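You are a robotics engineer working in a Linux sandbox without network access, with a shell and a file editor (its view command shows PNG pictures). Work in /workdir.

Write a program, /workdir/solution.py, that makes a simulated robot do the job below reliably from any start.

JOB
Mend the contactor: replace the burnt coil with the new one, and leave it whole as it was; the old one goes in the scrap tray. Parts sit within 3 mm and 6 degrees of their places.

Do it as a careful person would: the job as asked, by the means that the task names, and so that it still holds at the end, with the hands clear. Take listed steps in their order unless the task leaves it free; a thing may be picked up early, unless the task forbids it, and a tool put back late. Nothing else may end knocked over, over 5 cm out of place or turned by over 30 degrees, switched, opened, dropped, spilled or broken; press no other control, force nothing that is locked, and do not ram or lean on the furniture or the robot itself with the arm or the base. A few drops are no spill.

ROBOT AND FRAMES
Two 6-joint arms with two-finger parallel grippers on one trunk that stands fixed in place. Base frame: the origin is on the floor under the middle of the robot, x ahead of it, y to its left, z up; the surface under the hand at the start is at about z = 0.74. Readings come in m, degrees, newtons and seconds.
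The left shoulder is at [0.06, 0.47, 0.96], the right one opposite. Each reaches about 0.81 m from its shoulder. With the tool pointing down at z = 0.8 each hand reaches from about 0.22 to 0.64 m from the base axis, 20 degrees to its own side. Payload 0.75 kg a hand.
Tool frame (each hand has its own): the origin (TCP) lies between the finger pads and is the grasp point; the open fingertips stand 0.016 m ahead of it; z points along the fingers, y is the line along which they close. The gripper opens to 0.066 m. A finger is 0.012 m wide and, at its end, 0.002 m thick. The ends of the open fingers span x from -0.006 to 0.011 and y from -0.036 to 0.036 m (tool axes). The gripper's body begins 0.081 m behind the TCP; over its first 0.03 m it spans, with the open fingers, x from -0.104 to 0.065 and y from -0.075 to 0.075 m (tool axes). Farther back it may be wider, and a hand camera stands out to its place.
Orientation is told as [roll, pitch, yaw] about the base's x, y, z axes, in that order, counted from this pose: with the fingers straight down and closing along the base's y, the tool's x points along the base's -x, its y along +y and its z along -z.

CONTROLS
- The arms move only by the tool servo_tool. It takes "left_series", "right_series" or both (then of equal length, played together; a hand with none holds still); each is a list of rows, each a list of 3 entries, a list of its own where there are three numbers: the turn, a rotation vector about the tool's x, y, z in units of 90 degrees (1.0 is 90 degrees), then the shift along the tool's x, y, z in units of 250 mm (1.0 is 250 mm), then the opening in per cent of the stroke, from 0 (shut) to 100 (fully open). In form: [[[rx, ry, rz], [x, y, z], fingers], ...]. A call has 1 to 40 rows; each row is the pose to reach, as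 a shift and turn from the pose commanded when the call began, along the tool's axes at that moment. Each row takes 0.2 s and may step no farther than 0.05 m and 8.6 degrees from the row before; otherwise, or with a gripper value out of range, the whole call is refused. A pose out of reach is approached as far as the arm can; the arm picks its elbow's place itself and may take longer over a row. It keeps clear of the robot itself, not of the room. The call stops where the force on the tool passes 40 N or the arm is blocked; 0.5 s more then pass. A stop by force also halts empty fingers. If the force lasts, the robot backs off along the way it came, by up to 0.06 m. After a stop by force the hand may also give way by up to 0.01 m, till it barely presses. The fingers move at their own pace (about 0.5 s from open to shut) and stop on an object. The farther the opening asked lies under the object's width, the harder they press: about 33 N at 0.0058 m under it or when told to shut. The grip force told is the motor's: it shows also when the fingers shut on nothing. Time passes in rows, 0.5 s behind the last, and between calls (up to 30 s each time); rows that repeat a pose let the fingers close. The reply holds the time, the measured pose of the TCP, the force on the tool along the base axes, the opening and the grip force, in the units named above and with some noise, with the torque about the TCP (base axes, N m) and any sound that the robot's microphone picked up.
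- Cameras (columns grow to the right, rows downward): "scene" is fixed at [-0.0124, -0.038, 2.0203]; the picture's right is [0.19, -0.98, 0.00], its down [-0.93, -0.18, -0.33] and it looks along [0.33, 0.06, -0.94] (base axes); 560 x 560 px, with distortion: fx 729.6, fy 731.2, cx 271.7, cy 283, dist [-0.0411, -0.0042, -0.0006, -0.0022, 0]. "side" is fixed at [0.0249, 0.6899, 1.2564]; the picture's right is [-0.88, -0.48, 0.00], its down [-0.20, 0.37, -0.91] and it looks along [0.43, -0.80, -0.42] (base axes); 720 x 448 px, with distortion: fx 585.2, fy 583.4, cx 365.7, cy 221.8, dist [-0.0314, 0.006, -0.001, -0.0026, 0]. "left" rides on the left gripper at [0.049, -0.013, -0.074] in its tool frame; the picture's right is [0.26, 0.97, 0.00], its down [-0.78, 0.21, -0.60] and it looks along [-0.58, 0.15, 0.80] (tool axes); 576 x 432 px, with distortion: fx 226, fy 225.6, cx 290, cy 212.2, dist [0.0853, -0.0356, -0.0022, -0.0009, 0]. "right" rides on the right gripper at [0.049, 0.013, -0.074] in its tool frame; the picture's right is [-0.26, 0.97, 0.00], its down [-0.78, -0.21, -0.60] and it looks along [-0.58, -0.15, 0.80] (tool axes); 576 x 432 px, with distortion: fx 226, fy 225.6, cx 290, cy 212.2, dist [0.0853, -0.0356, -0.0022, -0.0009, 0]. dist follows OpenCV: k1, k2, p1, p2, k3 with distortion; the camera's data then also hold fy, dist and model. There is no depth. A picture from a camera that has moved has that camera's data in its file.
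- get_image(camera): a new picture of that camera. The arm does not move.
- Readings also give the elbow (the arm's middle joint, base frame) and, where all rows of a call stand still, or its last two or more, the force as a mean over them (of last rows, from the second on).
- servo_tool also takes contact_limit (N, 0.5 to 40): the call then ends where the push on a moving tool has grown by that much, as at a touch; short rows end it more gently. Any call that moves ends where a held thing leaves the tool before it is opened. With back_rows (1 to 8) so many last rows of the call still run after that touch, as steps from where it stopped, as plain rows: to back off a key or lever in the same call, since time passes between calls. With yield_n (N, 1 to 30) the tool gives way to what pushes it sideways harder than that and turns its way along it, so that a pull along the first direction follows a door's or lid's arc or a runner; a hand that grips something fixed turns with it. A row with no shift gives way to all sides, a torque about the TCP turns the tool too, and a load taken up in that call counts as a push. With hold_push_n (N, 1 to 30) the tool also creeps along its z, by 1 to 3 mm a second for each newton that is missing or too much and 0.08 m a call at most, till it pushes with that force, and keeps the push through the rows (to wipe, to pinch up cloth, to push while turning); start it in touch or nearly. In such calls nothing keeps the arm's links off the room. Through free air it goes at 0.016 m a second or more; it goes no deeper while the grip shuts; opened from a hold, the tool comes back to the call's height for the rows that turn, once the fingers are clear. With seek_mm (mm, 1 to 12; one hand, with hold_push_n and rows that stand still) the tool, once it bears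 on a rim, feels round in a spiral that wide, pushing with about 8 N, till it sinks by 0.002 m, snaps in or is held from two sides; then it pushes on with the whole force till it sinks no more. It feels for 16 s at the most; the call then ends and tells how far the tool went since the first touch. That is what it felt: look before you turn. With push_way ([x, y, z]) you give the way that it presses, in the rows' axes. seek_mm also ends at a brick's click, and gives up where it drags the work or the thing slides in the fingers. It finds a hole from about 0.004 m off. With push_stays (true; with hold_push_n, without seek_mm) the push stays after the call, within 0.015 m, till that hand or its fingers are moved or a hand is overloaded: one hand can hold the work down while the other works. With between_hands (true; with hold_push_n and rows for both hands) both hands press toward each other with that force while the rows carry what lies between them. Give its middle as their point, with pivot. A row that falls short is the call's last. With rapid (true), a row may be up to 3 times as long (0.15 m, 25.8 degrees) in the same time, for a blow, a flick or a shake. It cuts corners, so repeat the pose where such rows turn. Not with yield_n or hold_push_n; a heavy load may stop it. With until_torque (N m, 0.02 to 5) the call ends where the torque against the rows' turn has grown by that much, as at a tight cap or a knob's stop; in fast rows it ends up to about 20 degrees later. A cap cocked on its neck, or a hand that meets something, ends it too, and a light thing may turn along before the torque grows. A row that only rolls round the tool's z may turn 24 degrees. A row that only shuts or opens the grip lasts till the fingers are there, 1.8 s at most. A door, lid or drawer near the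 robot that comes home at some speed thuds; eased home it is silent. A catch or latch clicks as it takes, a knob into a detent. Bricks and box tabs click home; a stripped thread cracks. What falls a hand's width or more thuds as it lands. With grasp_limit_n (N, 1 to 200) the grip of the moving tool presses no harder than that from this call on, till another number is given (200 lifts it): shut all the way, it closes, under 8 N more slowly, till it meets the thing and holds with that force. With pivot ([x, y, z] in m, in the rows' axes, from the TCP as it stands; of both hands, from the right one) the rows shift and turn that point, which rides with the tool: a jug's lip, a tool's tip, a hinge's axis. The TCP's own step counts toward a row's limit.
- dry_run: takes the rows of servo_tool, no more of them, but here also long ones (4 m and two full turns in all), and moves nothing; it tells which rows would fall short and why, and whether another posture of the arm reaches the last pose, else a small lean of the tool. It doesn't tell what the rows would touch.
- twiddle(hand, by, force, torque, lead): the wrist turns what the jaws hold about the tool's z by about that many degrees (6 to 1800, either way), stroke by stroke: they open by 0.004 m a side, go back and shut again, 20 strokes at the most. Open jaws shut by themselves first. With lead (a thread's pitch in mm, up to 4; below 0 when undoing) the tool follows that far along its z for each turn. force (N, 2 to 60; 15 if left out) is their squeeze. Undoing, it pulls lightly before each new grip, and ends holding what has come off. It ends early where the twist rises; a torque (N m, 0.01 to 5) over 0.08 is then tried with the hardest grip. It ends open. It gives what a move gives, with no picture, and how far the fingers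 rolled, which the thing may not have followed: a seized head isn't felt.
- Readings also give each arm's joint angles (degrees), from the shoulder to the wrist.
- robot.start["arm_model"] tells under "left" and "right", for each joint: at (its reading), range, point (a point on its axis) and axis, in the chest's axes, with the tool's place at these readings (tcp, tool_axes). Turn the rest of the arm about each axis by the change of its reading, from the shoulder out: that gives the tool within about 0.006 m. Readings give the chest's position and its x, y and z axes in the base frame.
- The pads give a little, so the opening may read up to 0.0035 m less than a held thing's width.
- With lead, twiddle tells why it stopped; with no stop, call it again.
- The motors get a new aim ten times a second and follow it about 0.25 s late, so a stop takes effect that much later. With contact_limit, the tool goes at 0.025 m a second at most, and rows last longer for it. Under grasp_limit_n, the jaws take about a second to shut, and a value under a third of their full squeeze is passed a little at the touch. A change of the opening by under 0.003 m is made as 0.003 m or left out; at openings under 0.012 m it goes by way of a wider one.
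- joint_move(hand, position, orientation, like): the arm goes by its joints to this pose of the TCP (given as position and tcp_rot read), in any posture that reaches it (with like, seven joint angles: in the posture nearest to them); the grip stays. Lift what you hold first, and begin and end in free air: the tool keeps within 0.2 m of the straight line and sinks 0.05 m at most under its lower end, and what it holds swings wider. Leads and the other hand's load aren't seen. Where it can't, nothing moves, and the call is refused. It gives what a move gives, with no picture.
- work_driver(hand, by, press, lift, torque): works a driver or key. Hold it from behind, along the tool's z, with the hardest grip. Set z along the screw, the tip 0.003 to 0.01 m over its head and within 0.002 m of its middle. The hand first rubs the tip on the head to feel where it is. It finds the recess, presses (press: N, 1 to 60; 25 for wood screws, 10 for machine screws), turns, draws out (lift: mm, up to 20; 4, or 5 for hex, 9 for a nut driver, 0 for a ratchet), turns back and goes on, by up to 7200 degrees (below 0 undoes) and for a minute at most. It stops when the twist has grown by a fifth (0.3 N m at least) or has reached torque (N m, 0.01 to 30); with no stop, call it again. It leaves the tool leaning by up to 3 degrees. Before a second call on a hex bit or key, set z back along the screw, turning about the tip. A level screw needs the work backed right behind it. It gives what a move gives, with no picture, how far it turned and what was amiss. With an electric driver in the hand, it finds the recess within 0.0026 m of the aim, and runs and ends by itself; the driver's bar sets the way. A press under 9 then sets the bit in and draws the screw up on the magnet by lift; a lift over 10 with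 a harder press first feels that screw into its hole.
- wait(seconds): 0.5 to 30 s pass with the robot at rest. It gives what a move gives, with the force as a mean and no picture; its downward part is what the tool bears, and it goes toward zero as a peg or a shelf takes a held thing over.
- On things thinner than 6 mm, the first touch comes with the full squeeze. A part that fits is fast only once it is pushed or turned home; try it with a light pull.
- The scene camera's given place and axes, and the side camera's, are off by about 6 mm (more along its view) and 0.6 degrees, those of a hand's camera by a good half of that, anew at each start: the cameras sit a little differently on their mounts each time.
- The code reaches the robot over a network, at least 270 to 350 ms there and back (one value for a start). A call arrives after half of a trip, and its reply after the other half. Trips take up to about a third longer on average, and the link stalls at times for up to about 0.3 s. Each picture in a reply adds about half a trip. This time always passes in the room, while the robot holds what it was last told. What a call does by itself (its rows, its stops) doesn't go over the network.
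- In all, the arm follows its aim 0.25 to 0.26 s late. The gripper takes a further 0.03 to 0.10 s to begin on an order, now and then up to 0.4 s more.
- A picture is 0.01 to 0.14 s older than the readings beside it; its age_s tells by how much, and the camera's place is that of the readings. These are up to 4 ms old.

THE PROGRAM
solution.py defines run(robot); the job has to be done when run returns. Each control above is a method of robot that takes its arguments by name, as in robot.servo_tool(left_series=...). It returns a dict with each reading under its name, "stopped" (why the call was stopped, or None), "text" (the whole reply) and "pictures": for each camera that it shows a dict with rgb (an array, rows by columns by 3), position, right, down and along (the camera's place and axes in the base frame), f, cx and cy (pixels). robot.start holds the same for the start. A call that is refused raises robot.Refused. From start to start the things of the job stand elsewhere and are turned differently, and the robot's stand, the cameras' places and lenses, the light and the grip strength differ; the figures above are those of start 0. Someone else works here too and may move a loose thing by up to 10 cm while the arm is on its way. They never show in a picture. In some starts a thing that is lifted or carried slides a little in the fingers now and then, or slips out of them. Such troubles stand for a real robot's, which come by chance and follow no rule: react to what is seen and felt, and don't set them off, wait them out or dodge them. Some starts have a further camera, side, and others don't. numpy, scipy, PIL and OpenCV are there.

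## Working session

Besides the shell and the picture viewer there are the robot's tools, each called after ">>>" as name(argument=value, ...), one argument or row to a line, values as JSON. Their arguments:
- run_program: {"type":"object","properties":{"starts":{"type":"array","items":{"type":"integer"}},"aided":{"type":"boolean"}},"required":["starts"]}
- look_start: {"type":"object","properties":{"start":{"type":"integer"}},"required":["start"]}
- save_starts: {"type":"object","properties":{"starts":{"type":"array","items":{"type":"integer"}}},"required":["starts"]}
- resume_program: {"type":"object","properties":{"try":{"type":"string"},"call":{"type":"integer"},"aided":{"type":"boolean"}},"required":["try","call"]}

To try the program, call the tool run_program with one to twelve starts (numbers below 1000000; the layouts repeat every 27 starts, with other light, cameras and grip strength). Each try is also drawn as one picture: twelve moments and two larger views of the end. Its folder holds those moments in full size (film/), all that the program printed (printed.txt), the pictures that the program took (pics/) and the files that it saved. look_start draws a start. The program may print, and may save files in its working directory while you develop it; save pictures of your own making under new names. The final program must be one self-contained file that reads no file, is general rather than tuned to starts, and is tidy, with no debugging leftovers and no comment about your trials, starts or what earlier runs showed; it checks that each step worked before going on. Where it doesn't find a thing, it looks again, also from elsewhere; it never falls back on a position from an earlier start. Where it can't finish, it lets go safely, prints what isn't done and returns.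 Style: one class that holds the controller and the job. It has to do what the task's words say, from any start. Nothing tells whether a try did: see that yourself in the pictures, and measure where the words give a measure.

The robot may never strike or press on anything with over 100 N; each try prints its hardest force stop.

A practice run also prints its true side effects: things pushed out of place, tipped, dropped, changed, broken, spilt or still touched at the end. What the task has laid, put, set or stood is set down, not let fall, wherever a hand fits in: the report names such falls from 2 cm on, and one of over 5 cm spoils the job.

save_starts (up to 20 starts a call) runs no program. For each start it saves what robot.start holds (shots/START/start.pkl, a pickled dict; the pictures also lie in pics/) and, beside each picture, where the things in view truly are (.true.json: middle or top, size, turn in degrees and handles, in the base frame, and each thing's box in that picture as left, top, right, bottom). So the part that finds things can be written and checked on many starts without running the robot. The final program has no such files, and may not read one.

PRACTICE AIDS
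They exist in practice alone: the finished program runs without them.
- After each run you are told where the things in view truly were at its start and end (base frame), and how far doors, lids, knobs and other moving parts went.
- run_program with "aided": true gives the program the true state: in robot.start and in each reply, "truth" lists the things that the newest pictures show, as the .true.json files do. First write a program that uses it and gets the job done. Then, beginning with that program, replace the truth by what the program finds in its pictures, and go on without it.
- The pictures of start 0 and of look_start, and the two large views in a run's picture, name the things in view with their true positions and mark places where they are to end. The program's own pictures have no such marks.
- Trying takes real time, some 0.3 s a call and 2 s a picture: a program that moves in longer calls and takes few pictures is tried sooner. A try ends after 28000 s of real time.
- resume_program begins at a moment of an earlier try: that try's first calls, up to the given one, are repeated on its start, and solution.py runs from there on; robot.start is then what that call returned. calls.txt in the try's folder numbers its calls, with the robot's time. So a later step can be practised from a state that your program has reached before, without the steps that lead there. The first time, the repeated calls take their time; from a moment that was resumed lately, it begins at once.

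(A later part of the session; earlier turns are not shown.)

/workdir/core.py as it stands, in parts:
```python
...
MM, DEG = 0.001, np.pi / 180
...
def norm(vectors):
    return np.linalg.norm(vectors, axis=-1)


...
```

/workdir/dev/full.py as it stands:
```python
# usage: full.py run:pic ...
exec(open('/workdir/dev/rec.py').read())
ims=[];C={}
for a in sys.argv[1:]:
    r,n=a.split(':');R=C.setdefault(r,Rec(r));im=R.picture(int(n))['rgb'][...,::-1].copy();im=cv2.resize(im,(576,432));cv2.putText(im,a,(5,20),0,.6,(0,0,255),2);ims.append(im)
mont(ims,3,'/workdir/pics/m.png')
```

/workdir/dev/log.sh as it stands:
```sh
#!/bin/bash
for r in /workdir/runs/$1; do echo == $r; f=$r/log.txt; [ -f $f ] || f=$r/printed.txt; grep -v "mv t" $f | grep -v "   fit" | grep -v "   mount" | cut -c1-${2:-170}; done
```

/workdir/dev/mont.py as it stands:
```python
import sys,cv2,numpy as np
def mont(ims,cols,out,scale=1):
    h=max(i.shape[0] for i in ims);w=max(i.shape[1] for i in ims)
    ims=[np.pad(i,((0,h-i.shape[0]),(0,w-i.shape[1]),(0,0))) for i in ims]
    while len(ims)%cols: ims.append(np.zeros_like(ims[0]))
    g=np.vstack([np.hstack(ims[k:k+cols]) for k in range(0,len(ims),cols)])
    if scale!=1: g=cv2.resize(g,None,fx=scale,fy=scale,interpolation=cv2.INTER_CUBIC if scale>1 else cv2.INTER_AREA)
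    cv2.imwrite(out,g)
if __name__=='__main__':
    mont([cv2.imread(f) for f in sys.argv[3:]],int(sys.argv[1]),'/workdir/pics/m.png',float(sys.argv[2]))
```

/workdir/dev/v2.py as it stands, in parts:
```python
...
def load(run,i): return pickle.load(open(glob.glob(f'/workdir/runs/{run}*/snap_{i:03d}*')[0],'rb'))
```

```bash
cd /workdir && python3 dev/full.py 016_start7:43 016_start7:48 016_start7:50 016_start7:55 016_start7:60 016_start7:67; grep -v "   mount" runs/016_start7/log.txt | sed -n '/t=371 grip/,/t=400 descend/p' | cut -c1-200
```

```text
  t=371 grip 55.1 F=[-9.7, 3.9, 6.0] skew=[ 0.24 -3.03 -2.87] off=[ -5.03 -13.21   1.22]
     mv t=373 glide n=3 z=48.3 e=[-2.2  0.9 -0.5] want=[ 0.   -3.09 -0.22  0.13  3.31 -0.17] miss=[-0.05  0.06  0.07  0.19  0.47 -0.03] F=[-0.6, 0.9, -10.5]
   fit p46 ['cover'] s=0.81 n=745 u=3.2 d=[-0.3   0.12 -0.08] r=[ 0.02 -0.05 -0.06]
   fit p46 ['cover'] s=0.92 n=748 u=0.7 d=[-0.33  0.43 -0.16] r=[ 0.03 -0.27 -0.02]
   fit p46 ['cover'] s=0.92 n=750 u=0.6 d=[-0.31  0.41 -0.17] r=[ 0.03 -0.36 -0.02]
     mv t=377 travel n=11 z=114.5 e=[-1.6   1.9  -2.35] want=[-21.08   7.72 -30.71  -1.06  21.91 -20.87] miss=[-0.04 -0.13  0.73  0.22 -0.47 -0.23] F=[-12.6, 10.2, 0.5]
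   fit p47 ['cover'] s=0.85 n=784 u=0.5 d=[-0.01  0.04  0.03] r=[-0.02 -0.01 -0.  ]
   fit p47 ['cover'] s=0.87 n=787 u=0.5 d=[-0.01  0.18  0.05] r=[-0.33 -0.12 -0.02]
   fit p47 ['cover'] s=0.87 n=787 u=0.2 d=[0.   0.19 0.03] r=[-0.38 -0.17 -0.03]
   fit p47 ['base', 'new coil', 'armature', 'carrier'] s=0.84 n=306 u=1.6 d=[ 2.6  -1.15 -3.  ] r=[3.02 0.74 0.45]
     mv t=381 glide n=3 z=91.5 e=[ 0.14  2.32 -0.54] want=[-0.99  5.36 -4.28  1.69  1.06 -2.02] miss=[0.14 0.06 0.04 0.23 0.3  0.12] F=[-12.5, 12.1, 0.3]
     mv t=382 nudge n=1 z=91.1 e=[-0.04 -0.92 -0.3 ] want=[ 0.    0.    0.   -0.53 -0.4   0.  ] miss=[-0.13  0.28 -0.43  0.12  0.39 -0.4 ] F=[-9.8, 8.7, 2.9]
   fit p48 ['cover'] s=0.90 n=777 u=0.2 d=[-0.   -0.01  0.01] r=[-0.01 -0.01 -0.02]
   fit p48 ['cover'] s=0.90 n=777 u=0.3 d=[ 0.03 -0.03  0.01] r=[-0.04 -0.14 -0.05]
   fit p48 ['cover'] s=0.90 n=777 u=0.3 d=[ 0.04 -0.02 -0.01] r=[-0.1  -0.2  -0.05]
   fit p48 ['base', 'new coil', 'armature', 'carrier'] s=0.54 n=271 u=1.4 d=[-0.23  0.83 -0.06] r=[1.22 0.1  0.19]
     mv t=385 nudge n=1 z=90.7 e=[ 1.25 -1.5   1.62] want=[0.   0.21 0.   0.2  0.   0.27] miss=[-0.05 -0.18 -0.06  0.02 -0.34  0.03] F=[-5.1, 4.1, 7.0]
     mv t=386 nudge n=1 z=89.9 e=[ 0.64 -0.43 -1.  ] want=[ 0.    0.    0.    0.    0.67 -0.29] miss=[-0.02  0.13 -0.03  0.09 -0.25 -0.31] F=[-9.5, 8.5, 3.8]
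     mv t=387 nudge n=1 z=90.0 e=[0.03 0.36 0.01] want=[0.   0.   0.   0.   0.28 0.29] miss=[-0.05  0.02 -0.03  0.22  0.1  -0.39] F=[-7.0, 7.3, 3.6]
     mv t=388 nudge n=1 z=90.5 e=[-0.84  1.21 -1.12] want=[ 0.   -0.2   0.    0.    0.    0.32] miss=[ 0.    0.22 -0.12  0.1   0.48 -0.12] F=[-0.9, 1.2, -9.1]
   fit p49 ['cover'] s=0.76 n=775 u=1.6 d=[ 0.12 -0.03  0.1 ] r=[-0.07  0.    0.08]
   fit p49 ['cover'] s=0.90 n=794 u=1.6 d=[0.07 0.03 0.57] r=[-1.22  0.18  0.13]
   fit p49 ['cover'] s=0.91 n=795 u=0.3 d=[0.08 0.06 0.53] r=[-1.39  0.15  0.12]
   fit p49 ['base', 'new coil', 'armature', 'carrier'] s=0.57 n=275 u=0.7 d=[-0.21  0.12 -0.8 ] r=[-0.1   0.08 -0.13]
     mv t=392 nudge n=1 z=92.9 e=[ 0.17 -0.56  1.62] want=[-0.63  0.    0.    1.22 -0.38 -0.89] miss=[-0.07 -0.08 -0.21  0.08  0.27 -0.11] F=[5.7, -6.2, -6.8]
   fit p50 ['cover'] s=0.91 n=793 u=0.2 d=[-0.01 -0.    0.01] r=[-0.02  0.01 -0.02]
   fit p50 ['cover'] s=0.91 n=793 u=0.2 d=[-0.01  0.02 -0.05] r=[-0.14  0.02 -0.03]
   fit p50 ['cover'] s=0.91 n=793 u=0.0 d=[-0.    0.01 -0.05] r=[-0.15 -0.   -0.03]
   fit p50 ['base', 'new coil', 'armature', 'carrier'] s=0.82 n=269 u=0.6 d=[ 0.43 -0.44 -0.18] r=[ 0.18 -0.06 -0.05]
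     mv t=395 line_up n=1 z=89.5 e=[ 1.87 -1.47  6.97] want=[ 0.   1.3  0.  -0.  -0.  -0. ] miss=[-0.1  -0.86 -0.    0.3  -0.07 -0.2 ] F=[-10.4, 10.8, 15.7]
  t=395 p50 entered [ 0.57 -0.4   8.86] [-0.96 -1.    0.01]
     mv t=398 sink n=12 z=89.4 e=[-0.74 -2.06  4.4 ] want=[ 0.04  1.57 -1.81 -0.05  1.62  0.11] miss=[-0.25 -0.65  0.2   0.01 -0.14 -0.01] F=[-10.6, 9.0, 8.6]
     mv t=399 nudge n=1 z=89.5 e=[ 0.47 -2.74  4.14] want=[0.21 0.51 0.   0.   0.28 0.  ] miss=[-0.21 -0.5  -0.04  0.   -0.22  0.  ] F=[-12.4, 9.3, 6.3]
     mv t=400 nudge n=1 z=89.4 e=[ 1.07 -2.45  7.42] want=[ 0.    0.93  0.    0.44  0.   -0.49] miss=[-0.01 -0.79 -0.23 -0.3   0.23  0.39] F=[-13.1, 8.5, 8.8]
  t=400 descend touch=True e=[ 0.96 -2.72 16.45] F=[-13.1, 8.5, 8.8]
```

View /workdir/pics/m.png

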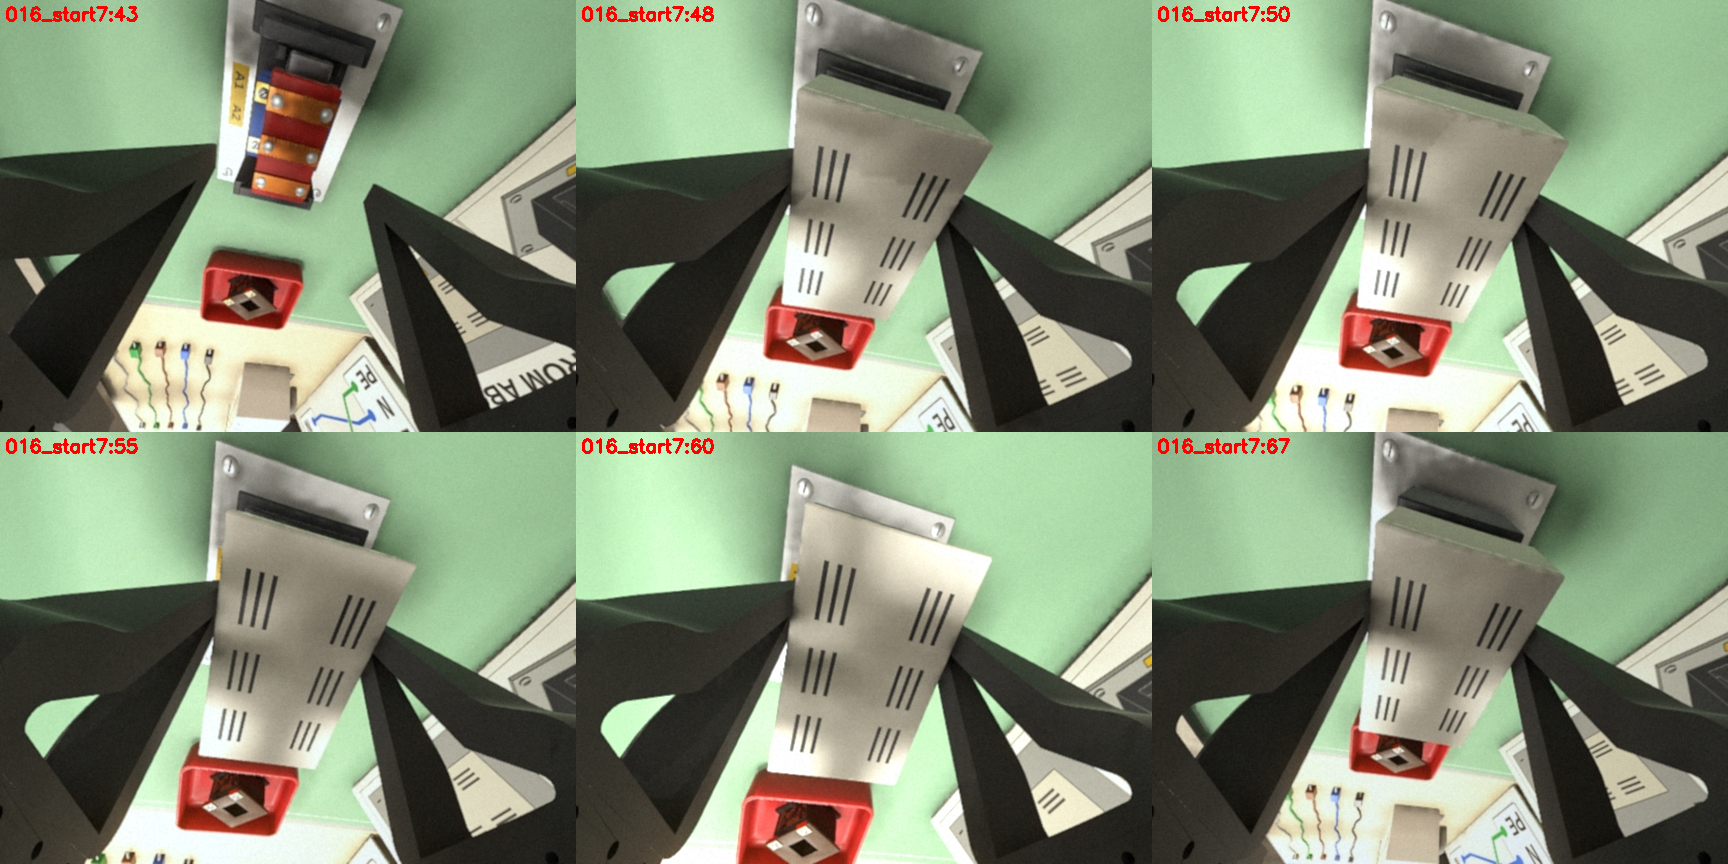

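```bash
cd /workdir && for r in runs/015_* runs/016_*; do f=$r/log.txt; [ -f $f ] || f=$r/printed.txt; echo $r $(grep "PLAN cover" $f | awk '{print $7}' | tr '\n' ' '); grep -E "grip (5[45]\.|0\.0)" $f | sed 's/F=.*skew/skew/' ; done | cut -c1-100 | head -90
```

```text
runs/015_start10 left left
  t=44 grip 54.9 skew=[-4.77  2.98  6.9 ] off=[ 9.95 18.12  5.03]
  t=405 grip 54.9 skew=[-3.23  2.47  6.6 ] off=[10.54 18.31  4.06]
  t=437 grip 0.0 skew=[-4.78  2.98  6.69] off=[ 9.74 17.51  5.83]
runs/015_start11 left left
  t=35 grip 55.1 skew=[ 0.26 -0.74 -0.81] off=[  5.66 -16.52   1.8 ]
  t=446 grip 55.2 skew=[ 0.25 -1.14 -0.81] off=[  5.27 -18.27   1.44]
  t=479 grip 0.0 skew=[-0.06 -0.59 -0.91] off=[  6.07 -16.97   3.18]
runs/015_start13 left left left
  t=33 grip 55.1 skew=[ 0.11 -2.94 -2.2 ] off=[-5.6   5.18  2.47]
  t=377 grip 55.0 skew=[-0.27 -2.96 -2.  ] off=[-5.67  4.26  2.93]
  t=414 grip 0.0 skew=[-0.36 -2.94 -2.19] off=[-5.8   6.52  3.61]
  t=456 grip 55.0 skew=[ 0.44 -2.53 -2.14] off=[-5.37  5.92 -0.18]
  t=492 grip 0.0 skew=[ 0.45 -3.12 -1.75] off=[-5.67  5.67  3.91]
runs/015_start22 left left
  t=39 grip 55.2 skew=[-1.18  3.5  -0.57] off=[7.52 2.51 5.07]
  t=360 grip 55.2 skew=[-0.66  2.55 -0.73] off=[7.4  2.56 3.8 ]
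  t=399 grip 0.0 skew=[-1.8   3.53 -0.78] off=[7.41 3.75 6.02]
runs/015_start6 left left
  t=34 grip 54.9 skew=[-0.72  2.41  3.83] off=[11.15 10.68  2.28]
  t=355 grip 55.2 skew=[-1.37  0.69  4.27] off=[12.67  9.79  2.32]
  t=393 grip 0.0 skew=[-1.26  2.66  3.81] off=[11.86 11.32  4.03]
runs/015_start7 left
  t=35 grip 55.1 skew=[ 0.07 -2.01 -3.05] off=[ -5.07 -13.04   0.87]
runs/015_start8 left left
  t=34 grip 55.1 skew=[ 1.2  -1.68 -1.42] off=[ -6.32 -17.19  -0.26]
  t=360 grip 55.1 skew=[ 0.53 -2.19 -1.43] off=[ -6.18 -18.08   1.48]
  t=391 grip 0.0 skew=[ 0.79 -1.78 -1.55] off=[ -5.87 -17.51   1.07]
runs/015_start9 left left
  t=31 grip 55.0 skew=[-0.28  0.49  1.33] off=[  8.31 -11.48   1.76]
  t=316 grip 55.2 skew=[-0.34 -0.57  1.38] off=[  8.53 -11.64   1.96]
  t=340 grip 0.0 skew=[-0.51  0.46  1.  ] off=[  8.01 -11.26   3.08]
runs/016_start12 left left
  t=35 grip 55.1 skew=[-2.29 -0.47  1.36] off=[-9.05 -5.39  1.8 ]
  t=338 grip 55.1 skew=[-1.99 -1.71  1.39] off=[-9.29 -5.54  1.17]
  t=374 grip 0.0 skew=[-2.58 -0.37  1.29] off=[-9.52 -5.13  2.89]
runs/016_start14 left
  t=38 grip 55.0 skew=[0.13 0.06 0.57] off=[-3.9   6.84  1.67]
runs/016_start15 left left
  t=41 grip 55.1 skew=[0.66 0.85 0.83] off=[-1.07 -0.23  1.13]
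  t=362 grip 55.1 skew=[ 0.16 -0.06  0.74] off=[-0.41 -0.01  1.83]
  t=403 grip 0.0 skew=[0.46 0.88 0.7 ] off=[-0.29  0.41  1.94]
runs/016_start16 left left
  t=40 grip 55.0 skew=[-1.14  5.03  3.92] off=[-1.25  1.98  2.76]
  t=446 grip 55.1 skew=[-1.76  3.13  3.71] off=[-0.42  2.35  2.3 ]
  t=477 grip 0.0 skew=[-1.8   5.03  3.89] off=[-0.92  2.    4.57]
runs/016_start17 left left
  t=41 grip 55.0 skew=[-1.09  1.46  2.01] off=[-2.86  4.19  2.  ]
  t=308 grip 55.2 skew=[-1.37  0.28  2.17] off=[-2.34  4.09  2.05]
  t=342 grip 0.0 skew=[-1.32  1.7   2.  ] off=[-2.78  5.26  3.  ]
runs/016_start18 left left
  t=37 grip 55.0 skew=[-0.38  3.65 -0.09] off=[-1.58 -2.35  2.18]
  t=408 grip 55.0 skew=[ 0.38  2.89 -0.29] off=[-0.3  -2.09  1.2 ]
  t=446 grip 0.0 skew=[-1.09  3.55 -0.27] off=[-1.07 -0.82  3.35]
runs/016_start19 left left
  t=38 grip 55.2 skew=[-3.35 -0.92 -1.82] off=[ 0.29 -2.28  2.9 ]
  t=314 grip 55.2 skew=[-3.19 -2.96 -1.83] off=[ 0.27 -2.59  1.84]
  t=348 grip 0.0 skew=[-3.29 -0.65 -2.14] off=[ 1.03 -2.44  4.2 ]
runs/016_start20 left left
  t=38 grip 55.0 skew=[ 2.15 -2.29 -3.5 ] off=[-1.02 -4.28  0.05]
  t=399 grip 55.0 skew=[ 1.32 -2.41 -3.42] off=[-2.6  -4.32  0.85]
  t=438 grip 0.0 skew=[ 1.39 -2.4  -3.35] off=[-0.38 -2.94  1.37]
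runs/016_start21 left left
  t=36 grip 55.2 skew=[-1.13 -1.82  2.13] off=[-7.7  11.5   1.72]
  t=387 grip 55.2 skew=[-0.75 -2.18  2.44] off=[-8.17 12.95  2.14]
  t=423 grip 0.0 skew=[-1.04 -1.82  2.37] off=[-7.53 13.25  3.56]
runs/016_start23 left left
  t=36 grip 55.1 skew=[1.9  0.62 0.02] off=[4.67 3.63 1.86]
  t=335 grip 55.1 skew=[1.7  0.42 0.18] off=[4.95 3.42 1.17]
  t=359 grip 0.0 skew=[1.93 0.61 0.21] off=[5.12 3.65 2.51]
runs/016_start24 left left left
  t=37 grip 55.1 skew=[ 0.32 -1.6  -1.44] off=[ 0.97 -4.95  0.56]
  t=418 grip 55.1 skew=[ 0.74 -1.98 -1.64] off=[ 0.94 -6.65 -0.4 ]
  t=515 grip 55.3 skew=[-0.19 -2.01 -1.7 ] off=[ 1.55 -5.04  0.74]
  t=544 grip 0.0 skew=[-0.46 -2.23 -1.12] off=[ 1.03 -2.59  1.42]
runs/016_start7 left left left
  t=34 grip 55.1 skew=[ 0.05 -2.   -3.04] off=[ -5.1  -13.18   1.14]
  t=371 grip 55.1 skew=[ 0.24 -3.03 -2.87] off=[ -5.03 -13.21   1.22]
  t=559 grip 55.1 skew=[ 0.11 -2.88 -3.35] off=[-8.27 -8.6   0.61]
  t=591 grip 0.0 skew=[ 0.02 -2.01 -3.02] off=[ -4.87 -12.99   1.86]
```

```bash
cd /workdir && dev/log.sh 015_start13 | sed -n '/t=377 grip/,$p' | cut -c1-150; dev/log.sh 016_start24 | sed -n '/t=418 grip/,$p' | cut -c1-150; grep -A12 "t=418 grip" runs/016_start24/log.txt | cut -c1-150; grep "fit.*base" runs/016_start24/log.txt | tail -18 | cut -c1-160
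```

```text
  t=377 grip 55.0 F=[-5.6, 3.6, 5.4] skew=[-0.27 -2.96 -2.  ] off=[-5.67  4.26  2.93]
  t=403 p49 entered [-0.88  1.48  2.74] [0.79 0.59 0.22]
  t=405 descend touch=True e=[ 0.32  0.66 10.47] F=[-3.5, 4.5, 15.8]
  t=405 sunk True [0.26 0.95 2.24] [0.55 0.38 0.32]
  t=411 SEATED? cover [0.27 0.24 0.74] [ 0.01 -0.01 -0.14]
  t=414 grip 0.0 F=[-4.4, 0.4, -6.8] skew=[-0.36 -2.94 -2.19] off=[-5.8   6.52  3.61]
Moving the cover: the cover does not snap in.
t=441 call 287 p51 PLAN cover->seat left final=True from [546.02 227.65 822.51] lean 20 span 0.518 roll 76 to [545.7  227.42 821.77] lean 20 span 0.51
  t=455 descend touch=False e=[ 0.01 -0.53  0.9 ] F=[-3.3, 1.6, 4.4]
  t=456 grip 55.0 F=[2.6, -0.8, 6.6] skew=[ 0.44 -2.53 -2.14] off=[-5.37  5.92 -0.18]
  t=477 p56 entered [0.45 0.15 5.21] [-0.66  0.02  0.14]
  t=482 descend touch=True e=[0.9  0.33 9.82] F=[-23.9, 10.5, 10.7]
  t=482 sunk True [0.78 0.31 1.83] [-0.04  0.41  0.24]
  t=488 SEATED? cover [ 0.55 -0.64  0.85] [ 0.02 -0.    0.16]
  t=492 grip 0.0 F=[-3.5, 0.9, -8.0] skew=[ 0.45 -3.12 -1.75] off=[-5.67  5.67  3.91]
  t=502 call 326 HEARD snap STOP None F=[-5.6, 5.0, 19.1] w=0.0
END t 510.6 calls 330 pics 58 cpu 70
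  t=418 grip 55.1 F=[-5.4, 2.4, 3.6] skew=[ 0.74 -1.98 -1.64] off=[ 0.94 -6.65 -0.4 ]
  t=433 p48 entered [ 0.93 -0.48  5.47] [ 0.31  0.14 -0.34]
  t=439 descend touch=True e=[ 1.85 -1.46 14.01] F=[-22.6, 16.3, 10.4]
  t=444 descend touch=True e=[ 1.75 -1.46 13.91] F=[4.4, -2.8, 11.9]
  t=450 descend touch=True e=[ 1.85 -1.66 14.21] F=[-8.3, 6.0, 11.0]
  t=455 descend touch=True e=[ 1.85 -1.26 13.71] F=[-23.4, 14.6, 11.0]
  t=455 sunk False [ 1.8  -1.19  5.66] [ 0.11 -0.12 -0.28]
  t=467 p51 entered [-0.03  1.7   4.05] [0.64 0.31 0.49]
  t=472 descend touch=True e=[ 1.53 -0.85 11.74] F=[-6.7, 5.7, 13.9]
  t=477 descend touch=True e=[ 1.23 -0.75 11.64] F=[-10.3, 7.8, 12.1]
  t=483 descend touch=True e=[ 1.23 -0.75 11.34] F=[-26.7, 16.8, 10.3]
  t=488 descend touch=True e=[ 1.63 -1.25 11.54] F=[-29.7, 19.9, 12.9]
  t=488 sunk True [ 1.46 -1.23  3.53] [ 0.02  0.16 -0.2 ]
  t=494 SEATED? cover [ 5.24 -0.04  3.74] [-0.31  7.97  0.87]
t=494 call 310 p53 PLAN cover->seat left final=True from [509.56 117.97 824.18] lean 30 span 0.537 roll 74 to [500.77 117.91 820.84] lean 30 span 0.51
  t=512 descend touch=False e=[ 0.05 -0.07  2.46] F=[-12.8, 6.7, 2.5]
  t=515 grip 55.3 F=[-17.6, 9.2, 3.1] skew=[-0.19 -2.01 -1.7 ] off=[ 1.55 -5.04  0.74]
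  t=529 p57 entered [-1.32  0.16  4.19] [-0.39  0.51 -0.05]
  t=534 descend touch=True e=[0.15 0.95 9.19] F=[-21.2, 14.2, 11.5]
  t=534 sunk True [-0.51  0.64  1.54] [-0.66  1.06 -0.27]
  t=540 SEATED? cover [-0.21  0.54  1.03] [ 0.01 -0.02  0.05]
  t=544 grip 0.0 F=[-3.7, 1.9, -7.6] skew=[-0.46 -2.23 -1.12] off=[ 1.03 -2.59  1.42]
  t=560 call 350 HEARD snap STOP None F=[2.4, 4.1, 25.6] w=0.0
END t 570.6 calls 354 pics 59 cpu 74
  t=418 grip 55.1 F=[-5.4, 2.4, 3.6] skew=[ 0.74 -1.98 -1.64] off=[ 0.94 -6.65 -0.4 ]
     mv t=419 glide n=3 z=49.1 e=[ 0.2  0.3 -1.8] want=[ 0.   -3.06 -0.09  3.12  2.52 -3.65] miss=[-0.01  0.21  0.12 -0.23 -0.44  0.75] F=[7.8, -5.5, 
   fit p46 ['cover'] s=0.75 n=599 u=1.6 d=[-0.09 -0.04 -0.08] r=[ 0.06 -0.   -0.12]
   fit p46 ['cover'] s=0.88 n=593 u=1.1 d=[-0.23 -0.54 -0.3 ] r=[ 0.31  0.05 -0.56]
   fit p46 ['cover'] s=0.88 n=593 u=0.7 d=[-0.25 -0.54 -0.29] r=[ 0.33  0.08 -0.57]
     mv t=424 travel n=10 z=117.8 e=[-2.64  2.94 -1.02] want=[  2.64  15.62 -45.81  13.75  27.53 -18.33] miss=[ 0.01 -0.44  0.9   0.34 -0.04 -0.07] F=
   fit p47 ['cover'] s=0.84 n=571 u=0.2 d=[-0.01 -0.01 -0.  ] r=[ 0.   -0.   -0.02]
   fit p47 ['cover'] s=0.84 n=571 u=0.1 d=[-0.02 -0.04 -0.01] r=[ 0.01 -0.05 -0.07]
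   fit p47 ['cover'] s=0.84 n=571 u=0.1 d=[-0.01 -0.04 -0.02] r=[ 0.   -0.08 -0.07]
   fit p47 ['base', 'new coil', 'armature', 'carrier'] s=0.76 n=359 u=0.7 d=[-0.22 -1.34 -3.24] r=[ 0.96 -0.16 -0.02]
     mv t=428 glide n=3 z=97.5 e=[ 4.14 -1.8   3.46] want=[-0.61  3.04 -0.28 -0.02 -3.35  0.52] miss=[-0.07 -0.02 -0.64  0.43 -0.38 -0.52] F=[-1.3, 1.
     mv t=429 nudge n=1 z=92.2 e=[-1.34  0.36 -2.13] want=[0.   0.27 0.   0.   1.07 0.  ] miss=[-0.02  0.21  0.   -0.01  0.24  0.1 ] F=[-12.0, 6.9, 1.
     mv t=430 nudge n=1 z=92.1 e=[-0.44 -0.18 -0.28] want=[ 0.    0.    0.    0.   -0.42  0.  ] miss=[-0.01  0.03  0.01 -0.1   0.05  0.2 ] F=[-7.8, 4.
   fit p32 ['base', 'new coil'] s=0.83 n=676 u=0.4 d=[-0.29 -0.48  1.56] r=[ 0.25  0.19 -0.05]
   fit p33 ['base', 'new coil'] s=0.81 n=621 u=0.4 d=[ 0.36 -0.36  0.17] r=[-0.02 -0.03  0.08]
   fit p34 ['base', 'new coil'] s=0.82 n=635 u=0.4 d=[-0.39 -0.07  0.24] r=[-0.07  0.06 -0.18]
   fit p35 ['base', 'new coil'] s=0.80 n=625 u=0.5 d=[ 0.01  0.37 -0.33] r=[0.17 0.05 0.1 ]
   fit p36 ['base', 'new coil'] s=0.80 n=653 u=0.6 d=[ 0.05 -0.32  0.6 ] r=[-0.11 -0.06 -0.14]
   fit p37 ['base', 'new coil'] s=0.86 n=623 u=0.8 d=[ 0.05  0.3  -1.09] r=[-0.27  0.02 -0.03]
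   fit p41 ['base', 'new coil', 'armature'] s=0.88 n=371 u=0.5 d=[ 0.29  0.82 -0.47] r=[-0.92 -0.25  0.11]
   fit p42 ['base', 'new coil', 'armature'] s=0.90 n=430 u=0.2 d=[-0.09 -0.17  0.1 ] r=[ 0.03 -0.07  0.01]
   fit p43 ['base', 'new coil', 'armature'] s=0.89 n=705 u=0.8 d=[ 0.57  0.46 -0.88] r=[ 0.01 -0.22  0.14]
   fit p47 ['base', 'new coil', 'armature', 'carrier'] s=0.76 n=359 u=0.7 d=[-0.22 -1.34 -3.24] r=[ 0.96 -0.16 -0.02]
   fit p48 ['base', 'new coil', 'armature', 'carrier'] s=0.78 n=287 u=0.7 d=[ 0.07 -0.2   1.22] r=[-0.15 -0.16  0.04]
   fit p49 ['base', 'new coil', 'armature', 'carrier'] s=0.80 n=335 u=0.5 d=[ 0.52  0.14 -0.28] r=[ 0.09 -0.    0.02]
   fit p50 ['base', 'new coil', 'armature', 'carrier'] s=0.76 n=309 u=1.4 d=[ 0.13 -0.43  1.83] r=[-0.1  -0.08 -0.1 ]
   fit p51 ['base', 'new coil', 'armature', 'carrier'] s=0.79 n=294 u=0.8 d=[ 0.31 -0.25  0.83] r=[-0.08 -0.14 -0.03]
   fit p52 ['base', 'new coil', 'armature', 'carrier'] s=0.83 n=207 u=1.8 d=[-1.16  1.77 -3.18] r=[0.02 0.25 0.17]
   fit p56 ['base', 'new coil', 'armature', 'carrier'] s=0.76 n=471 u=0.8 d=[ 0.04 -1.91 -0.16] r=[ 0.2   0.13 -0.23]
   fit p57 ['base', 'new coil', 'armature', 'carrier'] s=0.87 n=293 u=0.9 d=[ 0.55 -0.58  1.11] r=[ 0.09 -0.29 -0.13]
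   fit p58 ['base', 'new coil', 'armature', 'carrier'] s=0.98 n=111 u=1.0 d=[-0.9   0.45 -1.75] r=[-0.01  0.38 -0.22]
```

```bash
cd /workdir && cat > dev/k5.py <<'E'
exec(open('/workdir/dev/rec.py').read())
for d in sorted(glob.glob('/workdir/runs/01[3-9]_*')+glob.glob('/workdir/runs/02*')):
    try: R=pickle.load(open(d+'/record.pkl','rb'))
    except Exception: continue
    for c in R['log']:
        if c[2].get('stopped'):
            t=c[2]['time'];side='left' if 'left_series' in c[1] else 'right'
            mv=[m for m in R['moves'] if m['side']==side]
            before=[m for m in mv if m['t']<=t][-1]
            print(d[-12:],t,side,c[2]['stopped'][30:70],'trim',before['f0'].mean(0)/DEG)
            for m in [m for m in mv if m['t']>t and m['n']>2][:4]: print('     ',m['by'],'want',(m['qg']-m['q0'])/DEG,'miss',(m['q1']-m['qg'])/DEG,'trim',m['f0'].mean(0)/DEG)
E
python3 dev/k5.py
```

```text
s/013_start3 302.1 left it sank and bears again, or is held from trim [-0.02  0.94  0.27 -0.43 -1.4   0.74]
      glide want [ 0.   -2.74 -0.9   1.14  3.5  -1.54] miss [-0.02  1.2  -0.79  0.47  0.25 -0.26] trim [-0.02  0.94  0.27 -0.37 -1.4   0.65]
      glide want [ 0.   -2.62 -1.02  0.42  3.61 -0.59] miss [-1.47  1.62  1.1  -0.41 -0.62 -0.41] trim [ 0.01 -0.28 -0.01 -0.03 -0.04  0.  ]
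      glide want [ -1.67   6.29 -15.54   8.12  19.58  -6.  ] miss [ 0.05  0.37  0.21  0.07 -0.17  0.2 ] trim [0. 0. 0. 0. 0. 0.]
      glide want [ 0.   -2.29 -1.31 -0.03  3.61  0.06] miss [-0.05  0.39  0.36 -0.06  0.17 -0.06] trim [-0.01 -0.4  -0.09 -0.04 -0.01 -0.15]
s/013_start3 352.8 left it sank and bears again, or is held from trim [-0.01 -0.39 -0.09 -0.04 -0.01 -0.12]
      glide want [ 0.   -2.29 -1.31 -0.03  3.61  0.06] miss [-0.05  0.39  0.36 -0.06  0.17 -0.06] trim [-0.01 -0.4  -0.09 -0.04 -0.01 -0.15]
      glide want [ -2.22  10.46 -20.97   6.85  22.78  -3.74] miss [-0.19  0.12  0.78  0.45 -0.68  0.14] trim [ 0.16 -0.09  0.13  0.26 -0.09  0.04]
      glide want [ 0.   -1.73 -2.05 -0.06  3.75  0.48] miss [-0.03  0.5   0.77  0.05 -0.32 -0.28] trim [ 0.2  -0.18 -0.22  0.04  0.22 -0.04]
      glide want [ 0.   -1.83 -1.86 -0.07  3.67  0.45] miss [-0.02  0.87 -0.93 -0.23  0.78  0.35] trim [-0.01 -0.45 -0.06  0.04  0.01 -0.02]
s/013_start3 374.1 left the force on the tool passed its limit a trim [ 0.2  -0.09 -0.22  0.11  0.22  0.01]
      glide want [ 0.   -1.73 -2.05 -0.06  3.75  0.48] miss [-0.03  0.5   0.77  0.05 -0.32 -0.28] trim [ 0.2  -0.18 -0.22  0.04  0.22 -0.04]
      glide want [ 0.   -1.83 -1.86 -0.07  3.67  0.45] miss [-0.02  0.87 -0.93 -0.23  0.78  0.35] trim [-0.01 -0.45 -0.06  0.04  0.01 -0.02]
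      glide want [ -1.2   17.67 -32.18   5.27  24.75   1.44] miss [-0.12 -4.72 10.   -0.28 -5.15 -0.94] trim [0. 0. 0. 0. 0. 0.]
      glide want [ 0.   -1.78 -1.9   0.    3.62  0.7 ] miss [ 0.06  1.72 -0.27 -0.59  1.    0.5 ] trim [ 0.06  0.69 -0.5   0.1  -0.02  0.22]
s/013_start3 390.2 left it sank and bears again, or is held from trim [-0.01 -0.45 -0.06  0.04  0.05 -0.06]
      glide want [ 0.   -1.83 -1.86 -0.07  3.67  0.45] miss [-0.02  0.87 -0.93 -0.23  0.78  0.35] trim [-0.01 -0.45 -0.06  0.04  0.01 -0.02]
      glide want [ -1.2   17.67 -32.18   5.27  24.75   1.44] miss [-0.12 -4.72 10.   -0.28 -5.15 -0.94] trim [0. 0. 0. 0. 0. 0.]
      glide want [ 0.   -1.78 -1.9   0.    3.62  0.7 ] miss [ 0.06  1.72 -0.27 -0.59  1.    0.5 ] trim [ 0.06  0.69 -0.5   0.1  -0.02  0.22]
s/013_start3 426.0 left the force on the tool passed its limit a trim [-0.07 -0.06 -0.29 -0.04 -0.21 -0.09]
s/015_start7 110.5 left the force on the tool passed its limit a trim [-0.08 -0.07 -0.09 -0.38 -0.17  0.18]
      travel want [-0.01 -4.09 -0.1   0.57  5.16 -0.21] miss [-0.22 -0.06  0.08  0.38 -0.07 -0.39] trim [0. 0. 0. 0. 0. 0.]
s/015_start7 120.5 left the force on the tool passed its limit a trim [ 0.    0.32  0.   -0.15 -0.05  0.32]
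/016_start16 183.5 right : the held thing left the tool; the comm trim [ 0.01 -0.2  -0.01  0.2  -0.19 -0.15]
      glide want [ 0.   -3.14 -1.09  0.2   4.16 -0.83] miss [ 0.04 -0.63  0.02 -0.18  0.25  0.03] trim [0. 0. 0. 0. 0. 0.]
      travel want [-51.32 -43.14  29.35   9.2   -4.47   6.46] miss [-0.97  0.06 -0.09  1.16 -0.26 -1.46] trim [ 0.    0.14 -0.    0.04 -0.06 -0.01]
      travel want [ 52.53  49.01 -32.1   -9.17   7.74 -16.05] miss [ 0.74 -1.03  0.7  -0.45  0.57  0.85] trim [ 0.44  0.12  0.04 -0.41  0.    0.44]
      glide want [-1.9   2.18  3.36  0.28 -6.23 -0.81] miss [ 0.14 -0.56  0.48 -0.2  -0.16  0.21] trim [ 0.1   0.57  0.04 -0.19 -0.13  0.25]
/016_start16 247.9 right  the force on the tool passed its limit  trim [ 0.08  0.58 -0.07  0.01 -0.07  0.15]
      glide want [ 0.   -2.95 -0.37 -0.91  3.14  1.42] miss [ 0.03 -0.75 -0.29 -0.28  0.02  0.28] trim [0. 0. 0. 0. 0. 0.]
      travel want [-21.88  -3.77  15.55   8.07  -2.78 -28.84] miss [ 0.09 -0.78  0.03  0.72 -0.18 -0.36] trim [ 0.    0.17  0.    0.06 -0.   -0.06]
      glide want [ 0.   -4.15 -0.21 -1.65  3.92  2.52] miss [-0.01 -1.    0.59  0.15 -0.25 -0.32] trim [-0.04  0.6  -0.01 -0.6   0.15  0.36]
      travel want [  -3.5    -2.32    4.6     9.96   -0.23 -189.22] miss [-0.06 -0.55  0.61  0.74 -0.33 -0.48] trim [-0.04  0.6  -0.01 -0.6   0.21  0.44]
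/016_start17 4.3 right  the force on the tool passed its limit  trim [0. 0. 0. 0. 0. 0.]
      glide want [  0.     8.46 -22.4    0.01  13.94   0.03] miss [ 0.   -2.39  4.09 -0.21 -2.2  -0.03] trim [0. 0. 0. 0. 0. 0.]
      travel want [-56.19 -66.28 105.95   0.1  -39.73 -55.7 ] miss [-0.36 -0.2   0.13  0.73  0.15 -0.2 ] trim [ 0.    0.45 -0.45  0.    0.45  0.  ]
s/016_start7 205.9 left the held thing left the tool; the comman trim [-0.02 -0.18  0.37 -0.18 -0.17 -0.07]
      glide want [ 0.   -2.8  -1.    0.06  3.79 -0.15] miss [-0.   -0.86  0.08  0.14 -0.18  0.05] trim [0. 0. 0. 0. 0. 0.]
      travel want [ 34.59 -52.84  46.48   1.86   8.42 122.8 ] miss [ 0.35 -0.64  0.28 -0.63 -0.05  0.5 ] trim [ 0.    0.19 -0.02  0.    0.04  0.  ]
      travel want [ -35.18   53.51  -46.6    -0.74   -6.97 -124.45] miss [-0.33 -0.99  0.2   0.02 -0.16 -0.35] trim [-0.16  0.48 -0.14  0.14  0.07 -0.22]
      glide want [ 0.45  3.89  1.34 -0.12 -4.34  1.17] miss [-0.1  -0.52  0.13 -0.09 -0.29 -0.07] trim [-0.01  0.6  -0.23  0.14  0.14 -0.06]
```

```bash
cd /workdir && grep -l "left the tool" runs/*/log.txt runs/*/printed.txt 2>/dev/null; grep -B9 -A3 "left the tool" runs/016_start16/log.txt | cut -c1-190 | grep -v "   fit"; for r in runs/01[1-5]_*; do grep -H -B7 -A2 "left the tool" $r/printed.txt | cut -c1-220 | grep -v "   fit"; done | head -30; ls runs/016_start16; grep -h "grip moved" runs/015*/printed.txt runs/016*/log.txt | awk '{print}' | python3 -c "
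import sys,re,numpy as np
for l in sys.stdin:
    v=[float(x) for x in re.findall(r'-?\d+\.\d*',l)]
    if np.linalg.norm(v[:3])>3: print(l.strip())
"
```

```text
runs/016_start16/log.txt
runs/016_start7/log.txt
runs/012_start5/printed.txt
     mv t=173 nudge n=1 z=40.2 e=[ 0.49 -0.05  0.88] want=[ 0.    0.55  0.   -0.22 -0.99  0.  ] miss=[ 0.02 -0.12  0.03 -0.17  0.04  0.  ] F=[-2.2, -2.1, 5.7]
     mv t=174 nudge n=1 z=33.4 e=[ 0.3  -0.17 -0.16] want=[ 0.    0.85  0.    0.   -0.8   0.25] miss=[-0.04  0.04 -0.02 -0.03 -0.    0.15] F=[-1.0, -2.3, 5.7]
     mv t=176 nudge n=1 z=27.9 e=[-0.03 -0.34  0.05] want=[ 0.    0.7   0.    0.   -0.74  0.  ] miss=[ 0.02  0.03 -0.01 -0.09  0.11  0.1 ] F=[-2.1, -3.4, 5.6]
  t=176 descend touch=False e=[ 0.11 -0.61  0.06] F=[-2.1, -3.4, 5.6]
  t=178 grip 47.6 F=[-1.4, -0.1, 5.7] skew=[ 1.57 -0.85 -4.71] off=[-3.37 -7.99 -0.3 ]
     mv t=179 glide n=3 z=43.8 e=[-0.9 -1.3 -3.6] want=[-0.   -2.67  0.14  0.3   2.38 -0.91] miss=[ 0.04  0.63 -0.07 -0.07  0.08  0.11] F=[5.5, 7.8, -10.8]
  t=184 call 105 HEARD None STOP stopped in row 10 (right hand): the held thing left the tool; the commanded pose is now the measured one F=[-2.2, -2.9, -1.3] w=0.0
     mv t=184 travel n=28 z=75.7 e=[ -79.28 -204.69  -19.91] want=[ -5.91  10.39 -33.74  45.99 -20.66 151.81] miss=[   4.79  -13.31   27.67  -37.22   22.22 -128.81] F=[-2.2, -2.9, -1.3]
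Trouble: the new coil left the fingers.
     mv t=188 glide n=4 z=111.4 e=[0.5 0.1 4.7] want=[ 0.   -3.14 -1.09  0.2   4.16 -0.83] miss=[ 0.04 -0.63  0.02 -0.18  0.25  0.03] F=[-1.3, -2.2, -9.1]
runs/012_start5/printed.txt-     mv t=417 nudge n=1 z=25.1 e=[ 0.12 -0.78 -0.14] want=[ 0.    0.8   0.   -0.55 -0.55  0.81] miss=[-0.02  0.07 -0.02 -0.55 -0.05  0.49] F=[-3.2, 2.6, 6.9]
runs/012_start5/printed.txt-  t=417 descend touch=False e=[ 0.18 -0.72 -0.15] F=[-3.2, 2.6, 6.9]
runs/012_start5/printed.txt-     mv t=418 nudge n=1 z=25.0 e=[ 0.06 -0.9   0.17] want=[ 0.    0.    0.    0.59  0.   -0.53] miss=[-0.01  0.02 -0.02 -0.6  -0.01  0.53] F=[-3.5, 2.8, 6.7]
runs/012_start5/printed.txt-     mv t=419 nudge n=1 z=24.9 e=[ 0.27 -0.98  0.2 ] want=[ 0.    0.    0.    0.66  0.   -0.6 ] miss=[ 0.    0.03 -0.02 -0.74 -0.05  0.7 ] F=[-2.1, 1.6, 6.1]
runs/012_start5/printed.txt-     mv t=420 nudge n=1 z=23.2 e=[-1.02  0.21 -1.37] want=[ 0.    0.    0.    0.74  0.   -0.7 ] miss=[-0.13  0.19 -0.02  0.45  0.   -0.6 ] F=[-8.1, 5.6, 5.7]
runs/012_start5/printed.txt-     mv t=421 nudge n=1 z=23.0 e=[-0.8   0.54 -0.58] want=[ 0.18  0.    0.   -0.86  0.    1.06] miss=[-0.19  0.02 -0.02  1.16 -0.01 -1.16] F=[-7.7, 4.0, 2.2]
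runs/012_start5/printed.txt-  t=423 grip 31.3 F=[-3.6, 2.5, 4.3] skew=[-1.82  2.31  0.93] off=[ 7.27 22.49  5.92]
runs/012_start5/printed.txt:  t=426 call 317 HEARD None STOP stopped in row 9 (left hand): the held thing left the tool; the commanded pose is now the measured one F=[3.9, -1.8, 1.1] w=0.0
runs/012_start5/printed.txt-     mv t=426 travel n=18 z=102.3 e=[-73.09 161.62   0.54] want=[-13.28  18.4  -56.53  24.08  31.25 -40.68] miss=[ 11.09 -25.65  46.39 -10.98 -16.34  23.38] F=[3.9, -1.8, 1.1]
runs/012_start5/printed.txt-Moving the carrier: the carrier left the fingers.
calls.txt
film
film.png
log.txt
pics
printed.txt
record.pkl
solution.py
t=263 p25 grip moved [-2.06 -1.63  2.43] [-0.05  0.7  -0.1 ]
t=135 p15 grip moved [ 1.46 -0.09  4.57] [ 0.17  0.3  -0.13]
t=235 p28 grip moved [-6.97 -0.17 -1.08] [-0.07 -2.45 -0.06]
t=239 p29 grip moved [ 3.46 -0.85 -3.58] [-0.02  1.   -0.47]
t=102 p11 grip moved [-3.56  1.3   3.82] [-0.15 -1.06  0.59]
t=256 p28 grip moved [ 2.04 -0.04  5.56] [ 0.07 -0.42  0.02]
t=216 p24 grip moved [ 0.21 -0.1   4.  ] [0.03 0.03 0.23]
t=251 p29 grip moved [-2.83  0.51  1.44] [-0.54 -0.3   0.58]
t=315 p33 grip moved [ 2.67 -1.07 -2.76] [ 0.04  3.18 -0.68]
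```

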